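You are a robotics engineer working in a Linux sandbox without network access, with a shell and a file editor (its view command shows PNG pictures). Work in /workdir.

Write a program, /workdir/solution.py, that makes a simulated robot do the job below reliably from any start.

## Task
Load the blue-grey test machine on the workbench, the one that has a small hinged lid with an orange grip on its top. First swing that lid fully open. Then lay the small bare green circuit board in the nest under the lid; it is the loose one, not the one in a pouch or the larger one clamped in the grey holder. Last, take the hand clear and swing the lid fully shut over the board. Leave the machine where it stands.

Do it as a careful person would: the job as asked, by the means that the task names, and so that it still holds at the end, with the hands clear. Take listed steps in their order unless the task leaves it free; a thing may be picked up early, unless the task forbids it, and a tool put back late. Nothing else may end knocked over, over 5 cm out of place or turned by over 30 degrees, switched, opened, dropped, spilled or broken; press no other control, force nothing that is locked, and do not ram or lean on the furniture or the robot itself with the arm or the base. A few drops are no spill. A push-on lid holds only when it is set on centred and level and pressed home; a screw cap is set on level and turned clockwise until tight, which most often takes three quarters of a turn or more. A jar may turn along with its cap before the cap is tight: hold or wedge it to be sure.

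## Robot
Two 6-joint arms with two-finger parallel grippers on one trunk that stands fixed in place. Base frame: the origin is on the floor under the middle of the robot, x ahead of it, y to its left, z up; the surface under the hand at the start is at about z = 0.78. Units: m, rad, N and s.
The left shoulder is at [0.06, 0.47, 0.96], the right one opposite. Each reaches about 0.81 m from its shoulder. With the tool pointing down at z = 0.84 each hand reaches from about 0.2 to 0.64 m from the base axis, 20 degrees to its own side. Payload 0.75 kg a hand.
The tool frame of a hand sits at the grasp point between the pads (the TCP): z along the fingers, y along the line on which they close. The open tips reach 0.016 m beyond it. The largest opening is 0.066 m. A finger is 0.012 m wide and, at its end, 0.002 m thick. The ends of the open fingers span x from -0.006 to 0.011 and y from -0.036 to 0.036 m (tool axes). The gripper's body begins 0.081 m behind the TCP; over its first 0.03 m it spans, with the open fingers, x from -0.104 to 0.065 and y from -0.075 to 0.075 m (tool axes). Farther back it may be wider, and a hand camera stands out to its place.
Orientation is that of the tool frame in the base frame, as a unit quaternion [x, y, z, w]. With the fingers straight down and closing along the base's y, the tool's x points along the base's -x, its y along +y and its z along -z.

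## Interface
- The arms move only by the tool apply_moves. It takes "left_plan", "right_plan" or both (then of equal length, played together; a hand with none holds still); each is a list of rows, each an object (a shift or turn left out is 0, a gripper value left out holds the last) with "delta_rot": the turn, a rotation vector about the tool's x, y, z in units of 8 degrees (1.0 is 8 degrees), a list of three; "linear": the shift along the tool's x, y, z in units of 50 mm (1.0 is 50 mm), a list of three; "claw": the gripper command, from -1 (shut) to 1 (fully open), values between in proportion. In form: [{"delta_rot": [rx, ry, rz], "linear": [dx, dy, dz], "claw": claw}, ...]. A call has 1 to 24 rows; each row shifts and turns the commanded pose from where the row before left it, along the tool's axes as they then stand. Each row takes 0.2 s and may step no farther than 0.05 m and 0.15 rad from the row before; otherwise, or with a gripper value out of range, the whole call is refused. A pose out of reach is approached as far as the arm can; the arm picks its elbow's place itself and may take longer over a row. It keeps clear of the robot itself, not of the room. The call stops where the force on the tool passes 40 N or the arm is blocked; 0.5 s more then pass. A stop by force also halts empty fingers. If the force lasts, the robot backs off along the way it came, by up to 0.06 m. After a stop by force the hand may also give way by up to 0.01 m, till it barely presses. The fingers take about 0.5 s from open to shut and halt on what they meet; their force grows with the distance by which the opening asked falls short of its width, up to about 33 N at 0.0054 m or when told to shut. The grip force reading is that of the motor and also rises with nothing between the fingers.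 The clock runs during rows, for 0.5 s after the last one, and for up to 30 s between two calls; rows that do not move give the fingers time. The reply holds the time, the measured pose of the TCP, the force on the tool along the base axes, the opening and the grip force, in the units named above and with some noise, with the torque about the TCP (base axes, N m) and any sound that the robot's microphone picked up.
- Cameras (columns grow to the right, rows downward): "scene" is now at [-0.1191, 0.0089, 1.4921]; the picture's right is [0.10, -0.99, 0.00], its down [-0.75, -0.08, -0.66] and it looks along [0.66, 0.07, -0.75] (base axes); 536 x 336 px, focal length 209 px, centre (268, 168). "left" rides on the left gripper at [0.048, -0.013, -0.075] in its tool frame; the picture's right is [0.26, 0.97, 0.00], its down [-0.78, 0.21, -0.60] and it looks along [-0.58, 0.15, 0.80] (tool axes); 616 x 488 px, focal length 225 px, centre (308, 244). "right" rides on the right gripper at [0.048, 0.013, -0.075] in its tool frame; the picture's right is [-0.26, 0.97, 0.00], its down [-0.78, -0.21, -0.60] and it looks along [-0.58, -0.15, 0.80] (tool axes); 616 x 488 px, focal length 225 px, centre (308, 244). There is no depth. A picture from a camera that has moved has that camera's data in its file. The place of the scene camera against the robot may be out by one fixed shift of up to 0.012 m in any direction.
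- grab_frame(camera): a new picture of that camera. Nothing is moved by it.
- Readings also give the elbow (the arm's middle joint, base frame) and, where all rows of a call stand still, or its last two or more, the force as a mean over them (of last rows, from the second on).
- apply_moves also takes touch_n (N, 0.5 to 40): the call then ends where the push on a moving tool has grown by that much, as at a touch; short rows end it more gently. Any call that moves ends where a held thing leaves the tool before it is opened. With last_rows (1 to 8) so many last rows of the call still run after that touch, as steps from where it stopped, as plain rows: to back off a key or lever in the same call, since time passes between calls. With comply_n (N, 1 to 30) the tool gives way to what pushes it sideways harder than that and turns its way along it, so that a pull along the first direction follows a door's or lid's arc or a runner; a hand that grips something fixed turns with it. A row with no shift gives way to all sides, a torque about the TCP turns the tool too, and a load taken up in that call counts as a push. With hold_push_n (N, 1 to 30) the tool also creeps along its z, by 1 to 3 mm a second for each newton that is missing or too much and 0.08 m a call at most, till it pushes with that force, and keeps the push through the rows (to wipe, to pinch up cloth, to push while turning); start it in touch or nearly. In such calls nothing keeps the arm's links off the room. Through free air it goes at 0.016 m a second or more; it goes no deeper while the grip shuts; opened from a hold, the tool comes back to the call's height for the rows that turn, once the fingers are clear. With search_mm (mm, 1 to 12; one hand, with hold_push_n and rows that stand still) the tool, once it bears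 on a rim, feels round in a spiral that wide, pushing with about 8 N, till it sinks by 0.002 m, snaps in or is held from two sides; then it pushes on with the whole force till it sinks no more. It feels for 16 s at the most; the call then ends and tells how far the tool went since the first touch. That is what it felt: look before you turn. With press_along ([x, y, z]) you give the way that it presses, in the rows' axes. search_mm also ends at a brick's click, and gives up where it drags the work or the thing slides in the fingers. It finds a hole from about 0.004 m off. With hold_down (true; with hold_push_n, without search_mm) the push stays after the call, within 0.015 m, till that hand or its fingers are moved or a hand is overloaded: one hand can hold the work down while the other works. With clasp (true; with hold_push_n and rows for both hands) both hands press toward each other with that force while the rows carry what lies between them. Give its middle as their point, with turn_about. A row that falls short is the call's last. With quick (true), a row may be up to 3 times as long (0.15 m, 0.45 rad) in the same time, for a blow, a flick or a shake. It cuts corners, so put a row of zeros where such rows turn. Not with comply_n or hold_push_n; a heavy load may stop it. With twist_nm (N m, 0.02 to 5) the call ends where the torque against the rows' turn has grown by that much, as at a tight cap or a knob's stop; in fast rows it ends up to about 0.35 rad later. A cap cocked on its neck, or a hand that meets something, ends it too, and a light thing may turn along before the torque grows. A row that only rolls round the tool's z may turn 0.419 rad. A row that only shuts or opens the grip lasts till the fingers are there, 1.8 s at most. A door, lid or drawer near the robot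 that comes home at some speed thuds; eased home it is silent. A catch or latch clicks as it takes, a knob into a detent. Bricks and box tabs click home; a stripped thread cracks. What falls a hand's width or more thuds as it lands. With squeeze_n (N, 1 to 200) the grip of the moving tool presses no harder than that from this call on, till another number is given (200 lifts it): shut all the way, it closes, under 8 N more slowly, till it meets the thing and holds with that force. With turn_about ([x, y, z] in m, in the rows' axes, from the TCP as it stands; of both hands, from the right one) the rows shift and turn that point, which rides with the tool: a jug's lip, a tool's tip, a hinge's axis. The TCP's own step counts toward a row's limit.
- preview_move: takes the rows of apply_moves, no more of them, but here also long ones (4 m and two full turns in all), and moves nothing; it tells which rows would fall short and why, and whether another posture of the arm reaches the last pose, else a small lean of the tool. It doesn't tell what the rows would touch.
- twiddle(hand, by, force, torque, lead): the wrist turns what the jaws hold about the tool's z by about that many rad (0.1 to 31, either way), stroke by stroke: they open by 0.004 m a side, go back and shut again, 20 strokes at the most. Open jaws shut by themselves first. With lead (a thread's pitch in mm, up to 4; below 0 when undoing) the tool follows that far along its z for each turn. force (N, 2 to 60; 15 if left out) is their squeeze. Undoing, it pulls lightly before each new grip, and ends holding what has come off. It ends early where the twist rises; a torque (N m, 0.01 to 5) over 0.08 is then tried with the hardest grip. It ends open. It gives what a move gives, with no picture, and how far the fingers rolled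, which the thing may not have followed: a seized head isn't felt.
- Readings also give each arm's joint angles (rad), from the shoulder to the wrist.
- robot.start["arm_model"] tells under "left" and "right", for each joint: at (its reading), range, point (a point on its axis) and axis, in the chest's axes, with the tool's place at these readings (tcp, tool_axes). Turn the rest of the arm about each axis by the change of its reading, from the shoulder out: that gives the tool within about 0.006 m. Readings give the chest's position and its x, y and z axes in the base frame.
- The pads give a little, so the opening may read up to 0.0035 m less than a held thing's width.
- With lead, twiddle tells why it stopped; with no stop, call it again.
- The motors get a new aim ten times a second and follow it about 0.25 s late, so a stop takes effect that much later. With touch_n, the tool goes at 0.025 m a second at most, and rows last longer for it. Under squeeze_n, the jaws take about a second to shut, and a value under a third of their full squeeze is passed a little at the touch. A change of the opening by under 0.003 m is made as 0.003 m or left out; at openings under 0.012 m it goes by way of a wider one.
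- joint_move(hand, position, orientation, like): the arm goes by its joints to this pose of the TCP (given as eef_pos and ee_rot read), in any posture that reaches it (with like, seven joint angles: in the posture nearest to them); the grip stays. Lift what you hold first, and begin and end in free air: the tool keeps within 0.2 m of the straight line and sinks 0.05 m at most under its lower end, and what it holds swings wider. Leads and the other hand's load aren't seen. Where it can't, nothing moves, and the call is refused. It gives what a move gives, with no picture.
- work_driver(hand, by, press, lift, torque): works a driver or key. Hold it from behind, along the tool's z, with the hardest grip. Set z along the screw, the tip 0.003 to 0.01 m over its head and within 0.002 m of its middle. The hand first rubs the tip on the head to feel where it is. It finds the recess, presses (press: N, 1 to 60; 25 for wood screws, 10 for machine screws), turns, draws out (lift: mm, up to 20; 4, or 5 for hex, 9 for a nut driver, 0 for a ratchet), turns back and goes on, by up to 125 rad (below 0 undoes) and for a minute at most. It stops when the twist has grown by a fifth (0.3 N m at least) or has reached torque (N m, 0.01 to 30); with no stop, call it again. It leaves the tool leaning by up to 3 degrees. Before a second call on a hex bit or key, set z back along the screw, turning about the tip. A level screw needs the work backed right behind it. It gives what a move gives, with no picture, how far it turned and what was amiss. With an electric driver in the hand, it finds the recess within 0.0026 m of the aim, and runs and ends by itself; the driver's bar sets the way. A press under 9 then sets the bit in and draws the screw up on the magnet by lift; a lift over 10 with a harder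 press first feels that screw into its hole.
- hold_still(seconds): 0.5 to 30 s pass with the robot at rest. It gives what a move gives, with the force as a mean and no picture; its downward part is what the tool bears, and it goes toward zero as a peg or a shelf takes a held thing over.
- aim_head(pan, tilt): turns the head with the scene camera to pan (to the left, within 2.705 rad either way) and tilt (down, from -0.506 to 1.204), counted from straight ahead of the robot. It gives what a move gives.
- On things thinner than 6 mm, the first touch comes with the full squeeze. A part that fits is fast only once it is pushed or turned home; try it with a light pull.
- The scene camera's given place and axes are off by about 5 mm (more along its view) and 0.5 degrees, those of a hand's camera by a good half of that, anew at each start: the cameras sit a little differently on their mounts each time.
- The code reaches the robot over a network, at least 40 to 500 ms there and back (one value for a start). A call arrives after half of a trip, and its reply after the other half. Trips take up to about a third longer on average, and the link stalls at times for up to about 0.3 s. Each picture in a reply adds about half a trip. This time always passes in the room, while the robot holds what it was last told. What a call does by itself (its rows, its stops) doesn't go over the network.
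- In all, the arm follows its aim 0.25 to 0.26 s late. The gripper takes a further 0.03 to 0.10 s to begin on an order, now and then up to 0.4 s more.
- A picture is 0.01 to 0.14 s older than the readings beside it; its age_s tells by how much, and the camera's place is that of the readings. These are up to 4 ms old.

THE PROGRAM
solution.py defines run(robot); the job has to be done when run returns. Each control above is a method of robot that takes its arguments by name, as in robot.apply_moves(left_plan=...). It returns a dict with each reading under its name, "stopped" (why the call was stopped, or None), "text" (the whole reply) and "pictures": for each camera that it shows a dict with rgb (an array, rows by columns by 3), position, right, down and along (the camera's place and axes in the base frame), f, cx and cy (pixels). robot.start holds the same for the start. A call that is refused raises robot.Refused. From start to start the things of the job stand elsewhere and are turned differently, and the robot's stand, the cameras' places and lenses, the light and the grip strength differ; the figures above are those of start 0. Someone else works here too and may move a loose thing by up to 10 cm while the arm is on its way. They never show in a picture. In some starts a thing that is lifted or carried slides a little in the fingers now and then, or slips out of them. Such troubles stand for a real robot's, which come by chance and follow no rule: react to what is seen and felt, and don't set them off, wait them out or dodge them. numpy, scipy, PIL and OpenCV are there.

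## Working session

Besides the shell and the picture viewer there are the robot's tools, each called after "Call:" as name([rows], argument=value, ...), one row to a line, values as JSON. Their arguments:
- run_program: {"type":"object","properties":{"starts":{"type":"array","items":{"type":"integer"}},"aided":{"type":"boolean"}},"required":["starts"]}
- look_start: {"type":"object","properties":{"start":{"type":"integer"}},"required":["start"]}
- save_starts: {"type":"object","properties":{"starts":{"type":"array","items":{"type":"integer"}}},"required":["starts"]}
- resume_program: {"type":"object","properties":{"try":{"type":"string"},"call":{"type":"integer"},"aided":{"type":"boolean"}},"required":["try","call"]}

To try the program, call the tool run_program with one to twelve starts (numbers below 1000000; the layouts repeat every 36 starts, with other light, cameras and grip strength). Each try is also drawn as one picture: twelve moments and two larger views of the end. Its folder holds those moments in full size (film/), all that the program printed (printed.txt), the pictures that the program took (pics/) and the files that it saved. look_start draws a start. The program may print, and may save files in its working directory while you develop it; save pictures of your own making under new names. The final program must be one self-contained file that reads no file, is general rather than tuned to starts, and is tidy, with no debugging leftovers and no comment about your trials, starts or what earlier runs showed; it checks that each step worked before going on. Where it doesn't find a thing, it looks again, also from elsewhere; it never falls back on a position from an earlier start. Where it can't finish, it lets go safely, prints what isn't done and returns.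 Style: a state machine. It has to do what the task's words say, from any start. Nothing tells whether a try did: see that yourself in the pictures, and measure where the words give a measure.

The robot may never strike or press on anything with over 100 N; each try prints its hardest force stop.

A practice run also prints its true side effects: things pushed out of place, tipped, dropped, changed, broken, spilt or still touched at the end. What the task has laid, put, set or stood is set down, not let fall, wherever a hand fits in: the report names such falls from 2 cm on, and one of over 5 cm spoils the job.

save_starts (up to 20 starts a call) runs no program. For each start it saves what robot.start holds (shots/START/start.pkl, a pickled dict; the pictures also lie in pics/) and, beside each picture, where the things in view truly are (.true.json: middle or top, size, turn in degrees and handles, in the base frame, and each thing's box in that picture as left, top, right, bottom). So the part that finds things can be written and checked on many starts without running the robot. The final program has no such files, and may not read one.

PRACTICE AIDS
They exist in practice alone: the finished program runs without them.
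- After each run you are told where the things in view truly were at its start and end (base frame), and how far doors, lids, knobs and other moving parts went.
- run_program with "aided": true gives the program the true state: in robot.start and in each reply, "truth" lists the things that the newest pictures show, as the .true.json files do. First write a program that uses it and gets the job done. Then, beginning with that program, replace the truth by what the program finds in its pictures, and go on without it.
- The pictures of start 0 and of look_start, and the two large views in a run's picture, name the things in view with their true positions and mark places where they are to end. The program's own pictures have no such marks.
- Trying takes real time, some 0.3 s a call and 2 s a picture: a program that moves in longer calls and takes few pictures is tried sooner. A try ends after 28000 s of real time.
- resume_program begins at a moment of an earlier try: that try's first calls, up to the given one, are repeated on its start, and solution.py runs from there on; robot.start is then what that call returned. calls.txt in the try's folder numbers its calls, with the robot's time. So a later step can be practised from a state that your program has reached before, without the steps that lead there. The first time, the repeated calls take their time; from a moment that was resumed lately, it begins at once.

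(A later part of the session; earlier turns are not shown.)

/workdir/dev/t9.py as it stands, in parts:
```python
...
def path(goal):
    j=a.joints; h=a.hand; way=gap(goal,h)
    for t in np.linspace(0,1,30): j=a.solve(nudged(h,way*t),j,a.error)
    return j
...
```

```bash
cd /workdir && cat solution.py | head -700
```

```text
"""Load the test machine: open its lid, lay the loose green board in the nest, shut the lid.

The arms' readings are off by millimetres and degrees, so every close step is steered by sight:
the outlines of the machine, the board and the fingers are fitted to the hand cameras' pictures,
and each fit corrects that arm's idea of where its fingertips truly are.
"""
import itertools
from collections import Counter, namedtuple
from contextlib import suppress
from enum import Enum, auto

import cv2
import numpy as np
from numpy.linalg import inv, norm
from scipy.spatial import ConvexHull
from scipy.spatial.transform import Rotation

MM = 1e-3
DEG = np.pi / 180
BENCH_Z = 0.78
RANDOM = np.random.default_rng(0)


# ---------------------------------------------------------------------------- rigid motions

def pose(position=(0, 0, 0), rotation=np.eye(3)):
    matrix = np.eye(4)
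    matrix[:3, :3], matrix[:3, 3] = rotation, position
    return matrix


def twist(six):
    """The pose made of a shift and a rotation vector."""
    return pose(six[:3], Rotation.from_rotvec(six[3:6]).as_matrix())


def untwist(matrix):
    return np.r_[matrix[:3, 3], Rotation.from_matrix(matrix[:3, :3]).as_rotvec()]


def flat(x, y, z, yaw=0.0):
    return twist([x, y, z, 0, 0, yaw])


def raised(matrix, height):
    return pose((0, 0, height)) @ matrix


def apply(matrix, points):
    return np.asarray(points) @ matrix[:3, :3].T + matrix[:3, 3]


def yaw_of(matrix):
    return np.arctan2(matrix[1, 0], matrix[0, 0])


def heading_of(hand):
    return np.arctan2(-hand[1, 0], -hand[0, 0])


def half_turn(angle):
    """The angle brought within a quarter turn of zero by half turns."""
    return (angle + np.pi / 2) % np.pi - np.pi / 2


def gap(goal, now):
    """Shift and rotation vector from one pose to another, in the outer frame's axes."""
    turn = Rotation.from_matrix(goal[:3, :3] @ now[:3, :3].T).as_rotvec()
    return np.r_[goal[:3, 3] - now[:3, 3], turn]


def nudged(matrix, six):
    return pose(matrix[:3, 3] + six[:3], Rotation.from_rotvec(six[3:]).as_matrix() @ matrix[:3, :3])


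def hand_pose(point, heading, pitch):
    """Fingertips at a point, closing level, leaning from straight down toward a heading."""
    return pose(point, Rotation.from_euler("ZY", [heading, np.pi - pitch]).as_matrix())


def backed(hand, distance):
    return hand @ pose((0, 0, -distance))


def spread(*deviations):
    """The covariance of independent errors."""
    return np.diag(np.square(deviations))


def slopes(function, count):
    """Value and numerical derivative of a function at zero."""
    value = function(np.zeros(count))
    return value, np.column_stack([(function(1e-5 * e) - value) / 1e-5 for e in np.eye(count)])


# ---------------------------------------------------------------------------- shapes

class Solid:
    """A convex part with a shade, given by its corners in millimetres."""

    def __init__(self, shade, corners):
        self.shade = shade
        self.corners = np.array(corners, float) * MM
        hull = ConvexHull(self.corners)
        self.faces = hull.equations
        self.planes = np.unique(hull.equations.round(7), axis=0)
        self.edges = np.array([(i, j, *np.delete(hull.simplices[i], k))
                               for i, row in enumerate(hull.neighbors)
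                               for k, j in enumerate(row) if i < j])

    def outline(self, eye, spacing):
        """Points on the silhouette seen from the eye, and its direction at each."""
        facing = self.faces[:, :3] @ eye + self.faces[:, 3] > 0
        rim = self.edges[facing[self.edges[:, 0]] != facing[self.edges[:, 1]]]
        rows = [np.zeros((0, 6))]
        for a, b in zip(self.corners[rim[:, 2]], self.corners[rim[:, 3]]):
            count = int(norm(b - a) / spacing + 0.7)
            rows += [np.r_[a + (b - a) * (i + 0.5) / count, b - a] for i in range(count)]
        return np.hsplit(np.vstack(rows), 2)

    def depths(self, place, rays):
        """How far along each camera ray the part, at this place in the camera's frame, is hit."""
        rise = rays @ place[:3, :3] @ self.planes[:, :3].T
        height = self.planes[:, :3] @ inv(place)[:3, 3] + self.planes[:, 3]
        reach = -height / np.where(np.abs(rise) < 1e-12, 1e-12, rise)
        enter = np.where(rise < 0, reach, 0).max(1)
        leave = np.where(rise >= 0, reach, np.inf).min(1)
        return np.where(enter < leave, enter, np.inf)

    def frame(self):
        """Points along the part's edges."""
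        a, b = self.corners[self.edges[:, 2]], self.corners[self.edges[:, 3]]
        return np.vstack([a + (b - a) * t for t in np.linspace(0, 1, 12)])

    def distance(self, points):
        """About how far outside the part the nearest of the points lies."""
        return (points @ self.planes[:, :3].T + self.planes[:, 3]).max(1).min()


def box(shade, xs, ys, zs, radius=0.0):
    low, high = np.array([xs, ys, zs], float).T
    signs = np.array(list(itertools.product((0, 1), repeat=3)))
    round_off = signs[1:] / norm(signs[1:], axis=1)[:, None] * radius
    corners = [np.where(s, high - radius, low + radius) + round_off * (2 * s - 1) for s in signs]
    return Solid(shade, np.unique(np.vstack(corners), axis=0))


def cylinder(shade, x, y, radius, zs):
    return Solid(shade, [(x + radius * np.cos(a), y + radius * np.sin(a), z)
                         for z in zs for a in np.arange(20) * np.pi / 10])


# The machine's frame: on the bench under its middle, x toward its display, y toward its nest.
MACHINE = [
    box("blue", (-75, 75), (-95, 95), (0.5, 34), 3.5),
    box("light", (41, 75), (-95, 95), (25, 76), 4),
    box("black", (40.8, 42), (-81.7, 1.7), (43, 67.5)),
    box("dark", (-58, 11.4), (28.5, 75.8), (30, 40.8), 2),
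    *[box("dark", (15, 23), ys, (33, 63.8)) for ys in ((23.5, 28.7), (76.5, 81.3))],
    cylinder("dark", 0, -22, 11.3, (33, 49.5)),
    cylinder("other", 0, -72, 7, (33, 58)),
    *[cylinder("ring", -52, y, 8.7, (33, 37.8)) for y in (-18, -58)],
    *[cylinder("black", -52, y, 6.5, (37, 38)) for y in (-18, -58)],
]
DECK_Z = 34 * MM
DECK_HALF = np.array([75, 95]) * MM
NEST = pose(np.array([-22, 52, 37]) * MM)
NEST_HALF = np.array([32, 22]) * MM
HINGE = np.array([19, 52, 60]) * MM

# The lid's frame: on the hinge, with the machine's axes while the lid is shut.
LID = [
    box("orange", (-81.2, -73.2), (-14.8, 14.8), (2.9, 16.2), 1.5),
    box("clear", (-80, 0), (-22, 22), (-1.5, 1.5)),
    box("dark", (-79.7, -76.4), (-19.8, 19.8), (-16.7, -1.9)),
    box("white", (-64.5, -18), (-16, 16), (-17.4, -12), 1),
]
LID_OPEN = 95 * DEG
GRIP_WIDTH = 30 * MM
GRIP_POINT = np.array([-79.5, 0, 12.5]) * MM
GRIP_SHIFT = np.array([0, 0, 2.5]) * MM     # keeps the fingers off the plate when the lid stands open

# The board's frame: under its middle, x along its length.
BOARD = [box("green", (-21, 21), (-11, 11), (1.2, 1.6))]
BOARD_SIZE = np.array([42, 22]) * MM

# Face up, the board lies flat. Face down, it leans on its capacitor, uphill along its x or its y.
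LEANS = {None: pose(), 0: twist([0, 0, 5.5 * MM, 0, -15 * DEG, 0]),
         1: twist([0, 0, 5.5 * MM, 30 * DEG, 0, 0])}

# The hand's frame: between the ends of the fingers, with the tool's axes.
TIP = pose(np.array([3.6, 0, 16.9]) * MM)
TIP_HALF_WIDTH = 5.2 * MM
FINGER_EDGES = np.array([[(-5.2, 0.2, 0), (-24.8, 5.4, -56.9)],
                         [(-5.2, 0.2, 0), (5.2, 0.2, 0)],
                         [(5.2, 0.2, 0), (10.9, 15.2, -30.9)]]) * MM
FINGER_BULK = np.array([(-7, -2, 2), (7, -2, 2), (-7, 3, 2), (7, 3, 2), (13, 17, -31), (13, 0, -31),
                        (24, 38, -52), (24, 1, -52), (-28, 3, -57), (-28, 38, -57),
                        (-34, 3, -82), (-34, 42, -82), (24, 42, -82), (24, 3, -82)])
FINGERS = {side: Solid("finger", FINGER_BULK * (1, side, 1)) for side in (1, -1)}
GRIPPER_BODY = box("finger", (-108, 62), (-75, 75), (-130, -98))
FULL_OPENING = 0.066

# How the tones (brightness, blue against red, green) fall from a shade to the one behind it.
CONTRAST = {
    ("blue", "bench"): (0, 1, 0), ("light", "bench"): (0, 1.3, 0),
    ("black", "light"): (-0.5, 0, 0), ("black", "ring"): (-0.5, 0, 0),
    ("dark", "blue"): (-0.6, -0.8, 0), ("dark", "light"): (-0.7, 0, 0),
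    ("dark", "bench"): (-0.5, 0.5, 0), ("dark", "clear"): (-0.5, 0, 0),
    ("white", "dark"): (0.5, 0, 0),
    **{("orange", behind): (0, -0.6, 0)
       for behind in ("blue", "bench", "clear", "light", "dark", "white")},
    ("green", "bench"): (0, 0.3, 1.7),
}


def lid_pose(angle):
    return twist([*HINGE, 0, angle, 0])


def clearance(hand, opening, lid_angle):
    """The room between the machine and a hand in its frame, the very fingertips left out."""
    points = np.vstack([solid.frame() + (0, side * opening / 2, 0) for side, solid in FINGERS.items()]
                       + [GRIPPER_BODY.frame()])
    points = apply(hand, points[points[:, 2] < -10 * MM])
    on_lid = apply(inv(lid_pose(lid_angle)), points)
    return min([solid.distance(points) for solid in MACHINE] + [solid.distance(on_lid) for solid in LID])


# ---------------------------------------------------------------------------- pictures

def tones(rgb):
    red, green, blue = np.moveaxis(rgb, -1, 0) + 12
    return np.stack([np.log((red + green + blue) / 3), np.log(blue / red),
                     np.log(green * green / (red * blue)) / 2], -1)


def sample(image, pixels):
    pixels = pixels.astype(np.float32)
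    return cv2.remap(image, pixels[..., 0], pixels[..., 1], cv2.INTER_LINEAR,
                     borderMode=cv2.BORDER_REPLICATE)


class Picture:
    """A camera's picture, with the camera's pose and the fingers that stand in its view."""

    def __init__(self, data):
        self.rgb = cv2.GaussianBlur(data["rgb"].astype(np.float32), (0, 0), 0.7)
        self.focal = data["f"]
        self.centre = np.array([data["cx"], data["cy"]]) - 0.5
        self.size = np.array(self.rgb.shape[1::-1])
        axes = np.column_stack([data["right"], data["down"], data["along"]])
        self.camera = pose(data["position"], Rotation.from_matrix(axes).as_matrix())
        self.fingers = []

    def project(self, points):
        return self.centre + self.focal * points[..., :2] / np.maximum(points[..., 2:], 1e-3)

    def rays(self, pixels):
        return np.column_stack([(pixels - self.centre) / self.focal, np.ones(len(pixels))])

    def contains(self, pixels):
        return ((pixels > 4) & (pixels < self.size - 5)).all(-1)

    def find_edges(self, pixels, normals, contrast, reach, floor=0.0):
        """Where along each normal the expected step in tone lies, and how strong it is.

        Steps between shades that are darker than the floor count for little.
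        """
        steps = np.arange(-reach - 2.5, reach + 2.51, 0.5)
        line = pixels[:, None] + steps[:, None] * normals[:, None]
        across = (normals[:, ::-1] * (1, -1))[:, None]
        profile = sum(sample(self.rgb, line + k * across) for k in (-1, 0, 1)) / 3
        level = (tones(np.hypot(profile, floor)) * contrast[:, None]).sum(-1)
        fall, offsets = (level[:, :-6] - level[:, 6:])[:, 2:-2], steps[5:-5]
        best = (fall * np.exp(-0.5 * (offsets / (1.2 * reach)) ** 2)).argmax(1)
        rows = np.arange(len(best))
        window = profile[rows[:, None], best[:, None] + np.arange(11)]
        change = window[:, :2].mean(1) - window[:, -2:].mean(1)
        slope = np.maximum((-np.diff(window, axis=1) * change[:, None]).sum(-1), 0) ** 2 + 1e-9
        offset = offsets[best] + slope @ (np.arange(10) / 2 - 2.25) / slope.sum(1)
        peaked = (best > 0) & (best < len(offsets) - 1)
        return pixels + offset[:, None] * normals, fall[rows, best] * peaked

    def plan_view(self, xs, ys, height):
        """Tones over a level grid, and where on it the picture shows more than the fingers."""
        grid = np.stack([*np.meshgrid(xs, ys), np.full((len(ys), len(xs)), height)], -1)
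        points = apply(inv(self.camera), grid)
        pixels = self.project(points)
        free = np.ones(self.rgb.shape[:2], np.float32)
        for solid, place in self.fingers:
            corners = self.project(apply(place, solid.corners)).clip(-5000, 5000)
            cv2.fillConvexPoly(free, cv2.convexHull(corners.astype(np.int32)), 0)
        shown = (points[..., 2] > 0.02) & self.contains(pixels) & (sample(free, pixels) > 0.5)
        return tones(sample(self.rgb, pixels)), shown


class Outline:
    """The points of a thing's outline that a picture should show."""

    def __init__(self, picture, fixed, hinged, place, angle, spacing):
        parts = [(s, place) for s in fixed] + [(s, place @ lid_pose(angle)) for s in hinged]
        rows = []
        for index, (solid, where) in enumerate(parts):
            points, directions = solid.outline(inv(where)[:3, 3], spacing)
            seen = apply(where, points)
            normals = np.cross(seen, directions @ where[:3, :3].T)
            normals *= -np.sign(normals @ apply(where, solid.corners.mean(0)))[:, None]
            normals = normals[:, :2] / (norm(normals[:, :2], axis=1)[:, None] + 1e-15)
            keep = (seen[:, 2] > 0.02) & picture.contains(picture.project(seen))
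            rows.append(np.column_stack([np.full(len(points), index), points, seen, normals])[keep])
        owner, points, seen, normals = np.hsplit(np.vstack(rows), (1, 4, 7))
        owner, pixels = owner[:, 0].astype(int), picture.project(seen)
        parts += picture.fingers

        def depths(offset):
            rays = picture.rays(pixels + offset * normals)
            return np.array([solid.depths(where, rays) for solid, where in parts]
                            + [np.full(len(rays), 99.0)])

        shades = [solid.shade for solid, _ in parts] + ["bench"]
        beside, behind = depths(0.3), depths(2.0).argmin(0)
        contrast = np.array([CONTRAST.get((shades[a], shades[b]), (0, 0, 0))
                             for a, b in zip(owner, behind)], float).reshape(-1, 3)
        keep = (contrast.any(1) & (depths(-0.5).argmin(0) == owner)
                & (beside.argmin(0) == behind) & (beside.min(0) > 0.99 * seen[:, 2]))
        self.points, self.pixels, self.normals = points[keep], pixels[keep], normals[keep]
        self.contrast, self.owner = contrast[keep], owner[keep]
        self.hinged = self.owner >= len(fixed)

    def placed(self, angle):
        return np.where(self.hinged[:, None], apply(lid_pose(angle), self.points), self.points)

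    def match(self, image, pixels, width):
        """How well each point, put at these pixels, lies on a step of the right kind."""
        step = width * self.normals
        fall = sample(image, pixels - step) - sample(image, pixels + step)
        return (fall * self.contrast).sum(-1).clip(-0.2, 0.5)


class Fit:
    """A thing's pose in a camera's frame, from a guess with a covariance in the thing's frame."""

    def __init__(self, picture, fixed, guess, doubt, hinged=(), angle=0.0, angle_doubt=1e-3):
        self.picture, self.fixed, self.hinged = picture, fixed, hinged
< truncated lines 346-398 >
... miss = np.where(strength > 0.12, np.abs(miss), np.inf)
            self.share, self.misfit = np.mean(miss < 1.2), np.minimum(miss, 1.2).mean()


def likeliest_lid_angle(picture, place):
    """The angle at which the lid's outline best matches the picture."""
    image = tones(picture.rgb)
    angles = np.linspace(0, LID_OPEN, 39)
    scores = []
    for angle in angles:
        outline = Outline(picture, MACHINE, LID, place, angle, 3 * MM)
        lid = outline.hinged
        scores.append(outline.match(image, outline.pixels[None], 2.0)[0, lid].sum() / (lid.sum() + 10)
                      if lid.any() else 0.0)
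    return angles[np.argmax(scores)]


def fit_mount(picture, opening, mount):
    """How far the camera sits from its given mount, by the open fingers' edges; None if unclear."""
    doubt = np.array([2, 2, 3, 3, 3, 3]) * 1e-3
    along = [np.linspace(*span) for span in ((0.04, 0.9, 16), (0.2, 0.8, 5), (0.08, 0.9, 14))]
    finger = np.array([(a + (b - a) * t, a + (b - a) * (t + 0.01), (0, 2 * MM, -14 * MM))
                       for (a, b), shares in zip(FINGER_EDGES, along) for t in shares])
    finger += (0, opening / 2, 0)
    points, ahead, inside = np.vstack([finger, finger * (1, -1, 1)]).swapaxes(0, 1)
    shift = np.zeros(6)

    def seen(places, change=0.0):
        return picture.project(apply(inv(mount @ twist(shift + change)), places))

    for reach in (22, 16, 10, 6, 4, 3):
        pixels = seen(points)
        normals = (seen(ahead) - pixels)[:, ::-1] * (1, -1)
        normals *= (np.sign(((pixels - seen(inside)) * normals).sum(1)) / norm(normals, axis=1))[:, None]
        edges, strength = picture.find_edges(pixels, normals, np.tile((-1, 0, 0), (len(pixels), 1)),
                                             reach, floor=0.45 * np.median(picture.rgb))
        good = (strength > 0.25) & picture.contains(pixels)
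        for _ in range(4):
            miss, jacobian = slopes(lambda x: ((seen(points, x) - edges) * normals).sum(1), 6)
            weight = good / (max(0.4, reach / 5) ** 2 + miss ** 2)
            shift -= np.linalg.solve(jacobian.T @ (weight[:, None] * jacobian) + np.diag(doubt ** -2),
                                     jacobian.T @ (weight * miss) + shift / doubt ** 2)
    return shift if np.mean(good & (np.abs(miss) < 0.7)) > 0.5 else None


# ---------------------------------------------------------------------------- searching

# How far a thing may be from its supposed pose, in its own axes.
MACHINE_DOUBT = spread(0.5 * MM, 0.5 * MM, 0.5 * MM, 0.2 * DEG, 0.2 * DEG, 0.2 * DEG)
ON_BENCH_DOUBT = spread(5 * MM, 5 * MM, 0.3 * MM, 0.2 * DEG, 0.2 * DEG, 8 * DEG)
ON_MACHINE_DOUBT = spread(5 * MM, 5 * MM, 2 * MM, 4 * DEG, 4 * DEG, 8 * DEG)
LEANING_DOUBT = spread(4 * MM, 4 * MM, 1.5 * MM, 1.5 * DEG, 1.5 * DEG, 8 * DEG)
IN_HAND_DOUBT = spread(3 * MM, 0.7 * MM, 0.7 * MM, 1 * DEG, 2 * DEG, 1.5 * DEG)
SWING_DOUBT = spread(3 * MM, 3 * MM, 3 * MM, 1 * DEG, 1 * DEG, 1 * DEG)


def rectangles(fields, shown, xs, ys, size, band, yaws, count):
    """Places (score, x, y, yaw) where all fields are higher in a rectangle than on its four sides."""
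    cell = xs[1] - xs[0]
    half = int((np.hypot(*size) / 2 + band) / cell) + 1
    x, y = np.meshgrid(*[np.arange(-half, half + 1) * cell] * 2)
    layers = (np.dstack([np.ones(shown.shape), *fields]) * shown[..., None]).astype(np.float32)

    def mean_over(patch):
        sums = cv2.filter2D(layers, -1, patch / patch.sum(), borderType=cv2.BORDER_CONSTANT)
        return np.where(sums[..., :1] > 0.3, sums[..., 1:] / np.maximum(sums[..., :1], 0.3), np.nan)

    scores = []
    for yaw in yaws:
        u, v = x * np.cos(yaw) + y * np.sin(yaw), y * np.cos(yaw) - x * np.sin(yaw)
        inside = (np.abs(u) < size[0] / 2) & (np.abs(v) < size[1] / 2)
        sides = []
        for out, across, length, width in ((u, v, *size), (-u, v, *size),
                                           (v, u, *size[::-1]), (-v, u, *size[::-1])):
            beyond = out - length / 2
            outer = (beyond > 0) & (beyond < band) & (np.abs(across) < width / 2)
            sides.append(mean_over(inside & (beyond > -band)) - mean_over(outer))
        sides = np.nan_to_num(sides)
        scores.append((sides.min(0) + sides.mean(0)).min(-1) / 2)
    best, turn = np.max(scores, 0), np.argmax(scores, 0)
    found = []
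    for _ in range(count):
        row, column = np.unravel_index(best.argmax(), best.shape)
        found.append((best[row, column], xs[column], ys[row], yaws[turn[row, column]]))
        best[np.hypot(xs - xs[column], (ys - ys[row])[:, None]) < 0.8 * max(size)] = -np.inf
    return found


def find_machine(picture):
    """The machine's pose from one whole picture, or None."""
    xs, ys = np.arange(0.1, 0.9, 0.005), np.arange(-0.7, 0.7, 0.005)
    plan, shown = picture.plan_view(xs, ys, BENCH_Z + DECK_Z / 2)
    doubt = spread(12 * MM, 8 * MM, 3 * MM, 0.4 * DEG, 0.4 * DEG, 4 * DEG)
    fits = []
    for _, x, y, yaw in rectangles([plan[..., 1]], shown, xs, ys, (0.15, 0.2), 0.03,
                                   np.arange(-60, 61, 10) * DEG, 3):
        fit = Fit(picture, MACHINE, inv(picture.camera) @ flat(x, y, BENCH_Z, yaw), doubt, LID)
        if fit.count > 100 and fit.share > 0.5:
            fits.append(fit)
    if not fits:
        return None
    place = picture.camera @ max(fits, key=lambda fit: fit.share).place
    return flat(*place[:2, 3], BENCH_Z, yaw_of(place))


def near_label(picture, board):
    """Whether the yellow label of a pouch shows right by this board."""
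    steps = np.arange(-0.06, 0.061, 0.003)
    plan, shown = picture.plan_view(board[0, 3] + steps, board[1, 3] + steps, board[2, 3])
    plan -= np.median(plan[shown], 0)
    yellow = cv2.blur(np.minimum(plan[..., 2], -plan[..., 1]) * shown, (4, 4))
    return yellow[np.hypot(steps, steps[:, None]) < 0.045].max() > 0.12


def find_boards(picture, xs, ys, height):
    """Green patches of the board's size lying at this height: (score, pose), best first."""
    plan, shown = picture.plan_view(xs, ys, height)
    fields = [plan[..., 2], plan[..., 2] + 0.7 * plan[..., 1]]
    found = rectangles(fields, shown, xs, ys, BOARD_SIZE, 0.007, np.arange(-90, 90, 12) * DEG, 6)
    return [(score, flat(x, y, height, yaw)) for score, x, y, yaw in found if score > 0.025]


def plain_green(picture, board):
    """Whether a board shows its plain underside rather than the metal can in its middle."""
    grid = np.mgrid[-18:18:25j, -9:9:13j, 2:3][..., 0].T * MM
    green = tones(sample(picture.rgb, picture.project(apply(inv(picture.camera) @ board, grid))))[..., 2]
    return np.percentile(green[3:-3, 5:-5], 15) > 0.55 * np.percentile(green, 70)


def likeliest_lean(picture, board):
    """The level pose and the lean that best fit a face-down board."""
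    def misfit(option):
        guess = inv(picture.camera) @ option[0] @ LEANS[option[1]]
        return Fit(picture, BOARD, guess, LEANING_DOUBT).misfit

    return min(itertools.product((board, board @ flat(0, 0, 0, np.pi)), (0, 1)), key=misfit)


# ---------------------------------------------------------------------------- arms

REACH = 0.587
HAND_LENGTH = 0.216
TRAVEL_Z = BENCH_Z + 0.17
TOUCH_FORCE = 14.5

# How far an aim must lie ahead of a joint for it to move down or up against friction and weight.
LEADS = np.array([(-3, -24, -6, 0, -6, -5), (2.5, 13, 4, 7, 4, 2)]) * 1e-3

# A reading's error is made of offsets at the joints, in the base's axes and in the hand's axes.
ERROR_DOUBT = np.r_[np.array([15, 15, 20, 45, 45, 60]) * 1e-3,
                    [10 * MM] * 2, 4 * MM, [0.6 * DEG] * 2, 1.2 * DEG, [1.5 * MM] * 3, [0.5 * DEG] * 3]
ERROR_DRIFT = np.r_[np.array([3, 3, 3, 8, 8, 8]) * 1e-3,
                    [1.5 * MM] * 3, [0.3 * DEG] * 3, [0.5 * MM] * 3, [0.2 * DEG] * 3]


class Trouble(Exception):
    """A step that did not go as planned."""


class Arm:
    """An arm with its hand camera. Poses are those of the fingertips, as they are thought to be."""

    def __init__(self, robot, side):
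        self.robot, self.side = robot, side
        start = robot.start
        model = start["arm_model"][side]
        chest = pose(start["chest position"], np.transpose(start["chest axes"]))
        real = norm(model["axis"], axis=1) > 0.5
        self.axes = np.array(model["axis"])[real] @ chest[:3, :3].T
        self.axes /= norm(self.axes, axis=1)[:, None]
        self.points = apply(chest, np.array(model["point"])[real])
        self.shoulder = self.points[1]
        self.side_sign = np.sign(self.shoulder[1])
        self.easy_heading = -self.side_sign * 50 * DEG
        self.joints = self.first_joints = np.array(model["at"])[real]
        turn = Rotation.from_matrix(np.transpose(model["tool_axes"])).as_matrix()
        self.first_hand = chest @ pose(model["tcp"], turn) @ TIP
        self.error, self.doubt = np.zeros(18), np.diag(ERROR_DOUBT ** 2)
        self.oriented = False
        self.leads, self.rising = LEADS.copy(), np.zeros(6, int)
        self.note(start)
        self.command = self.read
        picture = Picture(start["pictures"][side])
        self.mount = self.given_mount = inv(self.read) @ picture.camera
        self.mount_shifts = []
        self.check_mount(picture)

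    def forget(self):
        """Drop what has been learnt about the error of the readings."""
        self.error, self.doubt = np.zeros(18), np.diag(ERROR_DOUBT ** 2)
        self.oriented = False

    def note(self, reply):
        turn = Rotation.from_quat(reply[f"{self.side}_ee_rot"]).as_matrix()
        self.read = pose(reply[f"{self.side}_eef_pos"], turn) @ TIP
        self.opening = reply[f"{self.side}_grip_width"]
        self.upward_force = reply[f"{self.side}_wrist_force"][2]
        self.joints = self.solve(self.read, self.joints, np.zeros(18))

    def forward(self, joints, error):
        """The hand's pose, and how it changes with the joints and the other parts of the error."""
        moved, lines = np.eye(4), []
        turns = Rotation.from_rotvec(self.axes * (joints - self.first_joints)[:, None]).as_matrix()
        for axis, point, turn in zip(self.axes, self.points, turns):
            lines.append((moved[:3, :3] @ axis, apply(moved, point)))
            moved = moved @ pose(point - turn @ point, turn)
        hand = moved @ self.first_hand
        axes, points = np.swapaxes(lines, 0, 1)
        jacobian = np.hstack([np.vstack([np.cross(axes, hand[:3, 3] - points).T, axes.T]),
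                              np.eye(6), np.kron(np.eye(2), hand[:3, :3])])
        return nudged(hand, jacobian @ error), jacobian

    def solve(self, goal, joints, error):
        for _ in range(40):
            hand, jacobian = self.forward(joints, error)
            miss, jacobian = gap(goal, hand), jacobian[:, :6]
            if np.abs(miss).max() < 2e-5:
                return joints
            step = np.linalg.solve(jacobian.T @ jacobian + 1e-6 * np.eye(6), jacobian.T @ miss)
            joints = joints + step * min(1, 0.2 / np.abs(step).max())
        raise Trouble(f"the {self.side} arm can't reach the pose")

    @property
    def hand(self):
        return self.forward(self.joints, self.error)[0]

    def reaches(self, hand, spare=0.0):
        wrist = backed(hand, HAND_LENGTH)[:3, 3] - (self.hand - self.read)[:3, 3]
        return 0.22 < norm(wrist - self.shoulder) < REACH - spare

    def drawn_in(self, hand):
        """The pose, shifted level toward the shoulder as far as needed to reach it."""
        inward = (self.shoulder - backed(hand, HAND_LENGTH)[:3, 3]) * (1, 1, 0)
        for share in np.arange(0, 0.6, 0.01):
            if self.reaches(pose(share * inward) @ hand):
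                return pose(share * inward) @ hand
        raise Trouble(f"the place is out of the {self.side} arm's reach")

    def handy(self, heading):
        """Of a heading and its opposite, the one that suits the wrist."""
        return self.easy_heading + half_turn(heading - self.easy_heading)

    def rows_to(self, hand):
        rows = []
        while True:
            way = untwist(TIP @ inv(self.command) @ hand @ inv(TIP))
            share = 1 / max(1, norm(way[:3]) / 0.048, norm(way[3:]) / 0.145)
            rows.append({"linear": list(way[:3] * share / 0.05),
                         "delta_rot": list(way[3:] * share / (8 * DEG))})
            self.command = self.command @ inv(TIP) @ twist(way * share) @ TIP
            if share == 1:
                return rows

    def send(self, rows, **options):
        for first in range(0, len(rows), 24):
            reply = self.robot.apply_moves(**{f"{self.side}_plan": rows[first:first + 24]}, **options)
            self.note(reply)
            if reply["stopped"]:
                self.command = self.read
                raise Trouble(f"the {self.side} arm was stopped: {reply['stopped']}")

    def push(self, *goals, step=0.01):
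        """Aim along straight lines through the goals; gives the joints' lag at the end."""
        hand, joints, path = self.hand, self.joints, []
        for goal in goals:
            way = gap(goal, hand)
            count = int(max(norm(way[:3]), norm(way[3:]) / 5) / step) + 1
            for index in range(1, count + 1):
                joints = self.solve(nudged(hand, way * index / count), joints, self.error)
                path.append(joints)
            hand = goal
        rows, last = [], self.joints
        for joints in path:
            moving = np.abs(joints - last) > 0.7e-3
            self.rising = np.where(moving, joints > last, self.rising)
            last = np.where(moving, joints, last)
            aim = joints + self.leads[self.rising, range(6)]
            rows += self.rows_to(self.forward(aim, np.zeros(18))[0])
        self.doubt += np.diag(ERROR_DRIFT ** 2) * (0.05 + norm(joints - self.joints))
        self.send(rows)
        return joints - self.joints

    def move(self, *goals, step=0.025, within=None):
        """Move through free air, learning the joints' friction, and settle on the last goal."""
        for _ in range(3):
            lag = self.push(*goals, step=step)
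            self.leads[self.rising, range(6)] += 0.6 * lag.clip(-0.008, 0.008)
            goals = goals[-1:]
            if within is None or norm(gap(goals[0], self.hand)[:3]) < within:
                return

    def travel(self, goal, within=None):
        """Move to a goal, above everything on the bench unless it is close by."""
        if norm(gap(goal, self.hand)[:2]) > 0.06:
            self.move(*[self.drawn_in(raised(hand, max(TRAVEL_Z - hand[2, 3], 0)))
                        for hand in (self.hand, goal)], goal, step=0.035, within=within)
        else:
            self.move(goal, within=within)

    def set_down(self, goal, beyond=14 * MM, step=1.5 * MM):
        """Lower the hand to a pose and on, till a surface stops it; gives the height left."""
        for depth in np.arange(step, beyond, step):
            before = self.hand[2, 3]
```

```bash
cd /workdir && for d in runs/022_start*; do echo "$d: $(ls $d/pics | grep png | tail -9 | tr '\n' ' ') | $(cat $d/printed.txt | tr '\n' ' ')"; cmp $d/solution.py solution.py; done; sed -n 980,1197p solution.py
```

```text
runs/022_start216: 055_right.png 086_left.png 089_left.png 101_left.png 114_left.png 116_left.png 119_left.png 125_left.png 130_left.png  | PICK_BOARD: the board has moved Done. 
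runs/022_start219: 044_right.png 070_left.png 075_left.png 089_left.png 100_left.png 102_left.png 105_left.png 111_left.png 116_left.png  | Done. 
runs/022_start222: 044_right.png 073_left.png 078_left.png 091_left.png 101_left.png 103_left.png 106_left.png 112_left.png 117_left.png  | Done. 
runs/022_start225: 106_right.png 110_left.png 114_left.png 127_left.png 137_left.png 140_left.png 142_left.png 148_left.png 154_left.png  | PASS_BOARD: the right arm was stopped: stopped in row 15 (right hand): the held thing left the tool; the commanded pose is now the measured one PASS_BOARD: the right arm was stopped: stopped in row 4 (right hand): the held thing left the tool; the commanded pose is now the measured one PASS_BOARD: the right arm was stopped: stopped in row 6 (right hand): the held thing left the tool; the commanded pose is now the measured one Done. 
runs/022_start228: 046_right.png 073_left.png 077_left.png 091_left.png 101_left.png 104_left.png 106_left.png 112_left.png 118_left.png  | Done. 
runs/022_start231: 082_right.png 106_left.png 110_left.png 123_left.png 134_left.png 137_left.png 139_left.png 145_left.png 151_left.png  | PICK_BOARD: the board is not where it was PASS_BOARD: the right arm was stopped: stopped in row 21 (right hand): the held thing left the tool; the commanded pose is now the measured one Done. 
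runs/022_start234: 058_right.png 086_left.png 090_left.png 104_left.png 117_left.png 120_left.png 122_left.png 131_left.png 136_left.png  | OPEN_LID: the left arm was stopped: stopped in row 3 (left hand): the force on the tool passed its limit at 40 N (the readings are from after the stop); the commanded pose is now the measured one Done. 
runs/022_start237: 042_right.png 068_left.png 073_left.png 087_left.png 099_left.png 102_left.png 104_left.png 111_left.png 116_left.png  | Done. 
runs/022_start240: 048_right.png 073_left.png 076_left.png 090_left.png 100_left.png 103_left.png 105_left.png 112_left.png 117_left.png  | Done. 
runs/022_start243: 057_right.png 085_left.png 089_left.png 103_left.png 115_left.png 118_left.png 120_left.png 126_left.png 132_left.png  | PICK_BOARD: the board has moved Done. 
runs/022_start246: 042_right.png 068_left.png 074_left.png 085_left.png 098_left.png 101_left.png 103_left.png 109_left.png 115_left.png  | Done. 
runs/022_start249: 042_right.png 068_left.png 072_left.png 085_left.png 095_left.png 097_left.png 100_left.png 106_left.png 111_left.png  | Done. 
        found = find_boards(picture, np.arange(0.15, 0.62, 0.002), np.arange(-0.55, 0.45, 0.002), BENCH_Z)
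        found.sort(key=lambda item: 0.1 * norm(gap(item[1], self.machine)[:2]) - item[0])
        yield from [place[:2, 3] for _, place in found if not self.pouched(picture, place)][:2]
        for y, x in itertools.product((-0.22, 0, -0.42, 0.22), (-0.12, 0.04)):
            yield apply(self.machine, (x, y, 0))[:2]

    def pouched(self, picture, board):
        """Whether this board lies in a pouch, by this picture or an earlier one."""
        if not self.over_machine(board) and near_label(picture, board):
            self.pouches.append(board)
        return any(norm(gap(board, pouch)[:2]) < 0.025 for pouch in self.pouches)

    def sight_board(self, picture, near, radius):
        """The loose board's level pose, if it shows within a radius of a point; notes its lean."""
        steps = np.arange(-radius - 0.03, radius + 0.03, max(1.5 * MM, radius / 100))
        xs, ys = near[0] + steps, near[1] + steps
        found = [(score, place) for height in (0, NEST[2, 3])
                 for score, place in find_boards(picture, xs, ys, BENCH_Z + height)
                 if self.over_machine(place) == (height > 0)]
        for _, place in sorted(found, key=lambda item: -item[0])[:4]:
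            lean = None
            if self.handled and plain_green(picture, place):
                place, lean = likeliest_lean(picture, place)
            board = None if self.pouched(picture, place) else self.fit_board(picture, place, lean)
            if board is not None and not self.pouched(picture, board):
                self.lean = lean
                return board
        return None

    def fit_board(self, picture, place, lean):
        """The level pose of the board that lies about here with this lean, or None."""
        doubt = ON_BENCH_DOUBT if lean is None else LEANING_DOUBT
        doubt = ON_MACHINE_DOUBT if self.over_machine(place) else doubt
        board, _ = self.arm.sight(picture, place @ LEANS[lean], doubt, BOARD, least_share=0.78)
        if board is None:
            return None
        board = board @ inv(LEANS[lean])
        return flat(*board[:2, 3], place[2, 3], yaw_of(board))

    def follow_board(self):
        """Look at the board again; gives the small shift and turn since it was last seen."""
        picture = self.arm.look()
        self.sight_machine(picture)
        before, lean = self.board, self.lean
        if lean is None:
            board = self.sight_board(picture, before[:2, 3], 0.05)
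        else:
            board = self.fit_board(picture, before, lean)
        if board is None or self.lean != lean:
            raise Trouble("the board is not where it was")
        self.board = board
        shift, turn = gap(board, before)[:3], half_turn(yaw_of(board) - yaw_of(before))
        if norm(shift) > 15 * MM or abs(turn) > 20 * DEG:
            raise Trouble("the board has moved")
        return np.r_[shift, 0, 0, turn]

    def over_machine(self, place):
        return (np.abs(apply(inv(self.machine), place[:3, 3])[:2]) < DECK_HALF).all()

    def in_nest(self, board):
        corners = apply(inv(self.machine @ NEST) @ board, BOARD[0].corners)
        return self.lean is None and (np.abs(corners[:, :2]) < NEST_HALF + 1 * MM).all()

    # ------------------------------------------------------------------------ handling

    def nearest_arms(self, point):
        return sorted(self.arms, key=lambda arm: norm(arm.shoulder[:2] - point[:2]))

    def use(self, arm):
        """Work with this arm from now on, the other one out of the way."""
        if self.arm not in (None, arm):
            self.arm.park()
        self.arm = arm
        if not arm.oriented:
            self.watch_machine()
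        return arm

    def lid_hold(self, angle):
        """The hand's pose on the lid's grip, leaning just enough to keep the elbow bent."""
        point = apply(self.machine @ lid_pose(angle), GRIP_POINT + GRIP_SHIFT * angle / LID_OPEN)
        for pitch in LID_PITCH + np.arange(0, 30, 0.5) * DEG:
            hand = backed(hand_pose(point, yaw_of(self.machine), pitch), -3 * MM)
            spare = 0.02 if pitch < LID_PITCH + 13 * DEG else 0.0
            if self.loader.reaches(hand, spare) and self.loader.reaches(backed(hand, 0.03)):
                return hand
        raise Trouble("the lid is out of reach")

    def pinch_lid(self, squeeze):
        """Take the lid's grip by its ends, farther out if the fingers meet the plate."""
        arm, hold = self.arm, self.lid_hold(self.lid_angle)
        arm.move(backed(hold, 0.03))
        self.sight_machine(arm.look())
        for outward in (0, 3 * MM):
            hold = pose(outward * (self.machine @ lid_pose(self.lid_angle))[:3, 2]) @ hold
            arm.open(FULL_OPENING)
            arm.move(backed(hold, 0.012), within=3 * MM)
            arm.move(hold, step=0.006)
            arm.shut(squeeze)
            if abs(arm.opening - GRIP_WIDTH) < 4 * MM:
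                return
        raise Trouble("the lid's grip is not between the fingers")

    def follow_arc(self, goal):
        angles = np.linspace(self.lid_angle, goal, int(abs(goal - self.lid_angle) / (4 * DEG)) + 2)
        self.arm.push(*map(self.lid_hold, angles[1:]))
        self.lid_angle = np.clip(goal, 0, LID_OPEN)

    def swing_lid(self, goal, beyond):
        """Swing the lid to a stop, aiming a little beyond it, let go and see how far it went."""
        arm, caught = self.arm, self.lid_angle < 10 * DEG < goal
        self.pinch_lid(30 if caught else 12)
        if caught:
            self.follow_arc(27 * DEG)
            arm.shut(12)
        lag = 0.0
        if abs(goal - self.lid_angle) > 12 * DEG:
            # The grip creeps between the fingers, so the last of the way is measured by sight.
            self.follow_arc(goal - np.sign(beyond) * 8 * DEG)
            picture = arm.look()
            fit = Fit(picture, MACHINE, inv(picture.camera) @ self.machine, SWING_DOUBT,
                      LID, self.lid_angle, 5 * DEG)
            lag = np.clip(self.lid_angle - fit.angle, -8 * DEG, 8 * DEG) if fit.share > 0.55 else 0.0
        self.follow_arc(goal + lag + beyond)
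        arm.open(FULL_OPENING)
        arm.move(backed(arm.hand, 0.03))
        self.watch_machine()

    def approaches(self, board):
        """The arms, headings, pitches and widths with which the board might be taken."""
        yaw, loader = yaw_of(board), self.loader
        if self.lean is not None:
            uphill, width = yaw + self.lean * 90 * DEG, BOARD_SIZE[1 - self.lean]
            if np.cos(uphill - yaw_of(self.machine) - TURNING_HEADING) > np.cos(15 * DEG):
                yield loader, uphill, TURNING_PITCHES[:1], width, True
            yield loader, half_turn(uphill), (0, 12, 24), width, False
            return
        if abs(half_turn(yaw - yaw_of(self.machine))) < 30 * DEG:
            yield loader, loader.handy(yaw), (22, 28), BOARD_SIZE[1], True
        for arm, turn in itertools.product(self.nearest_arms(board[:2, 3]), (0, 1)):
            yield arm, arm.handy(yaw + turn * 90 * DEG), (0, 12, 24), BOARD_SIZE[1 - turn], False

    def grasps(self, board):
        """The ways to take the board that are in reach and clear of the machine, the best first."""
        found = []
        for arm, heading, pitches, width, direct in self.approaches(board):
            for pitch in np.multiply(pitches, DEG):
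                lift = TIP_HALF_WIDTH * abs(np.sin(pitch))
                hand = raised(hand_pose(board[:3, 3], heading, pitch), lift)
                if arm.reaches(hand) and arm.reaches(backed(hand, 0.03)):
                    room = clearance(inv(self.machine) @ hand, width + 16 * MM, self.lid_angle)
                    found.append((min(room, 0), Grasp(arm, hand, width, direct)))
                    if room > 0:
                        break
        return [grasp for room, grasp in sorted(found, key=lambda item: -item[0]) if room > -6 * MM]

    def holds_board(self):
        return self.held is not None and abs(self.arm.opening - self.held_width) < 4 * MM

    def hand_for(self, board):
        """The hand's pose that puts the held board at this place, if face up either way round."""
        turns = (0, np.pi) if self.lean is None else (0,)
        options = [board @ flat(0, 0, 0, turn) @ inv(self.held) for turn in turns]
        return min(options, key=lambda hand: abs(heading_of(hand) - self.arm.easy_heading))

    def carry(self, *hands, within=None):
        try:
            self.arm.move(*hands, step=0.02, within=within)
        finally:
            self.board = self.arm.hand @ self.held
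        if not self.holds_board():
            raise Trouble("the board has slipped out of the fingers")

    def carry_over(self, place):
        """Carry the board low, by way of the machine's front, to just over a place."""
        def in_front(hand):
            beyond = max((inv(self.machine) @ hand)[0, 3] - FRONT_X, 0)
            return pose(-beyond * self.machine[:3, 0]) @ hand

        start, goal = self.arm.hand, raised(self.hand_for(place), CARRY_HEIGHT)
        if not (self.over_machine(start) and self.over_machine(goal)):
            front = in_front(goal)
            low = raised(front, min(start[2, 3] - goal[2, 3], 0))
            way = np.r_[gap(low, in_front(start))[:3], 0, 0, heading_of(low) - heading_of(start)]
            self.carry(in_front(start), nudged(in_front(start), way / 2), low)
            self.carry(front, within=4 * MM)
        self.carry(goal)

    def put_board(self, place):
        """Set the held board down at a place and take the fingers off it."""
        arm, goal = self.arm, self.hand_for(place)
        self.carry(raised(goal, 12 * MM), within=1.5 * MM)
        arm.set_down(goal)
        if not self.holds_board():
            raise Trouble("the board has slipped out of the fingers")
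        self.release_board(place)

    def release_board(self, place):
        self.arm.open(self.held_width + 10 * MM)
        self.board, self.held, self.misses = place, None, 0
        self.arm.move(raised(backed(self.arm.hand, 0.015), 0.02), step=0.012)

    def let_go(self):
        """Set down what the working hand holds, and draw the hand back."""
        arm = self.arm
        if arm is None:
            return
        with suppress(Trouble, self.robot.Refused):
            if self.holds_board():
                arm.set_down(arm.hand, beyond=0.08, step=3 * MM)
        self.held = None
        with suppress(Trouble, self.robot.Refused):
            arm.open(min(max(arm.opening + 10 * MM, 30 * MM), FULL_OPENING))
            if arm.hand[2, 3] < BENCH_Z + 0.14:
                arm.move(arm.drawn_in(backed(arm.hand, 0.04)))


def run(robot):
    Job(robot).run()
```

```bash
cd /workdir && cat > /tmp/mont22.py <<'E'
import glob, os, cv2, numpy as np
ds = sorted(glob.glob('runs/022_start*'))
for name, idx in (('nest', -5), ('end', -1)):
    tiles = []
    for d in ds:
        ps = sorted(glob.glob(d + '/pics/*_left.png'))
        im = cv2.imread(ps[idx])
        im = cv2.resize(im, (462, 366), interpolation=cv2.INTER_AREA)
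        cv2.putText(im, d[-3:] + ' ' + os.path.basename(ps[idx])[:3], (5, 22), 0, 0.7, (0, 0, 255), 2)
        tiles.append(im)
    cv2.imwrite(f'/tmp/m22_{name}.png', np.vstack([np.hstack(tiles[i:i + 4]) for i in range(0, 12, 4)]))
E
python3 /tmp/mont22.py
```

```text
(no output)
```

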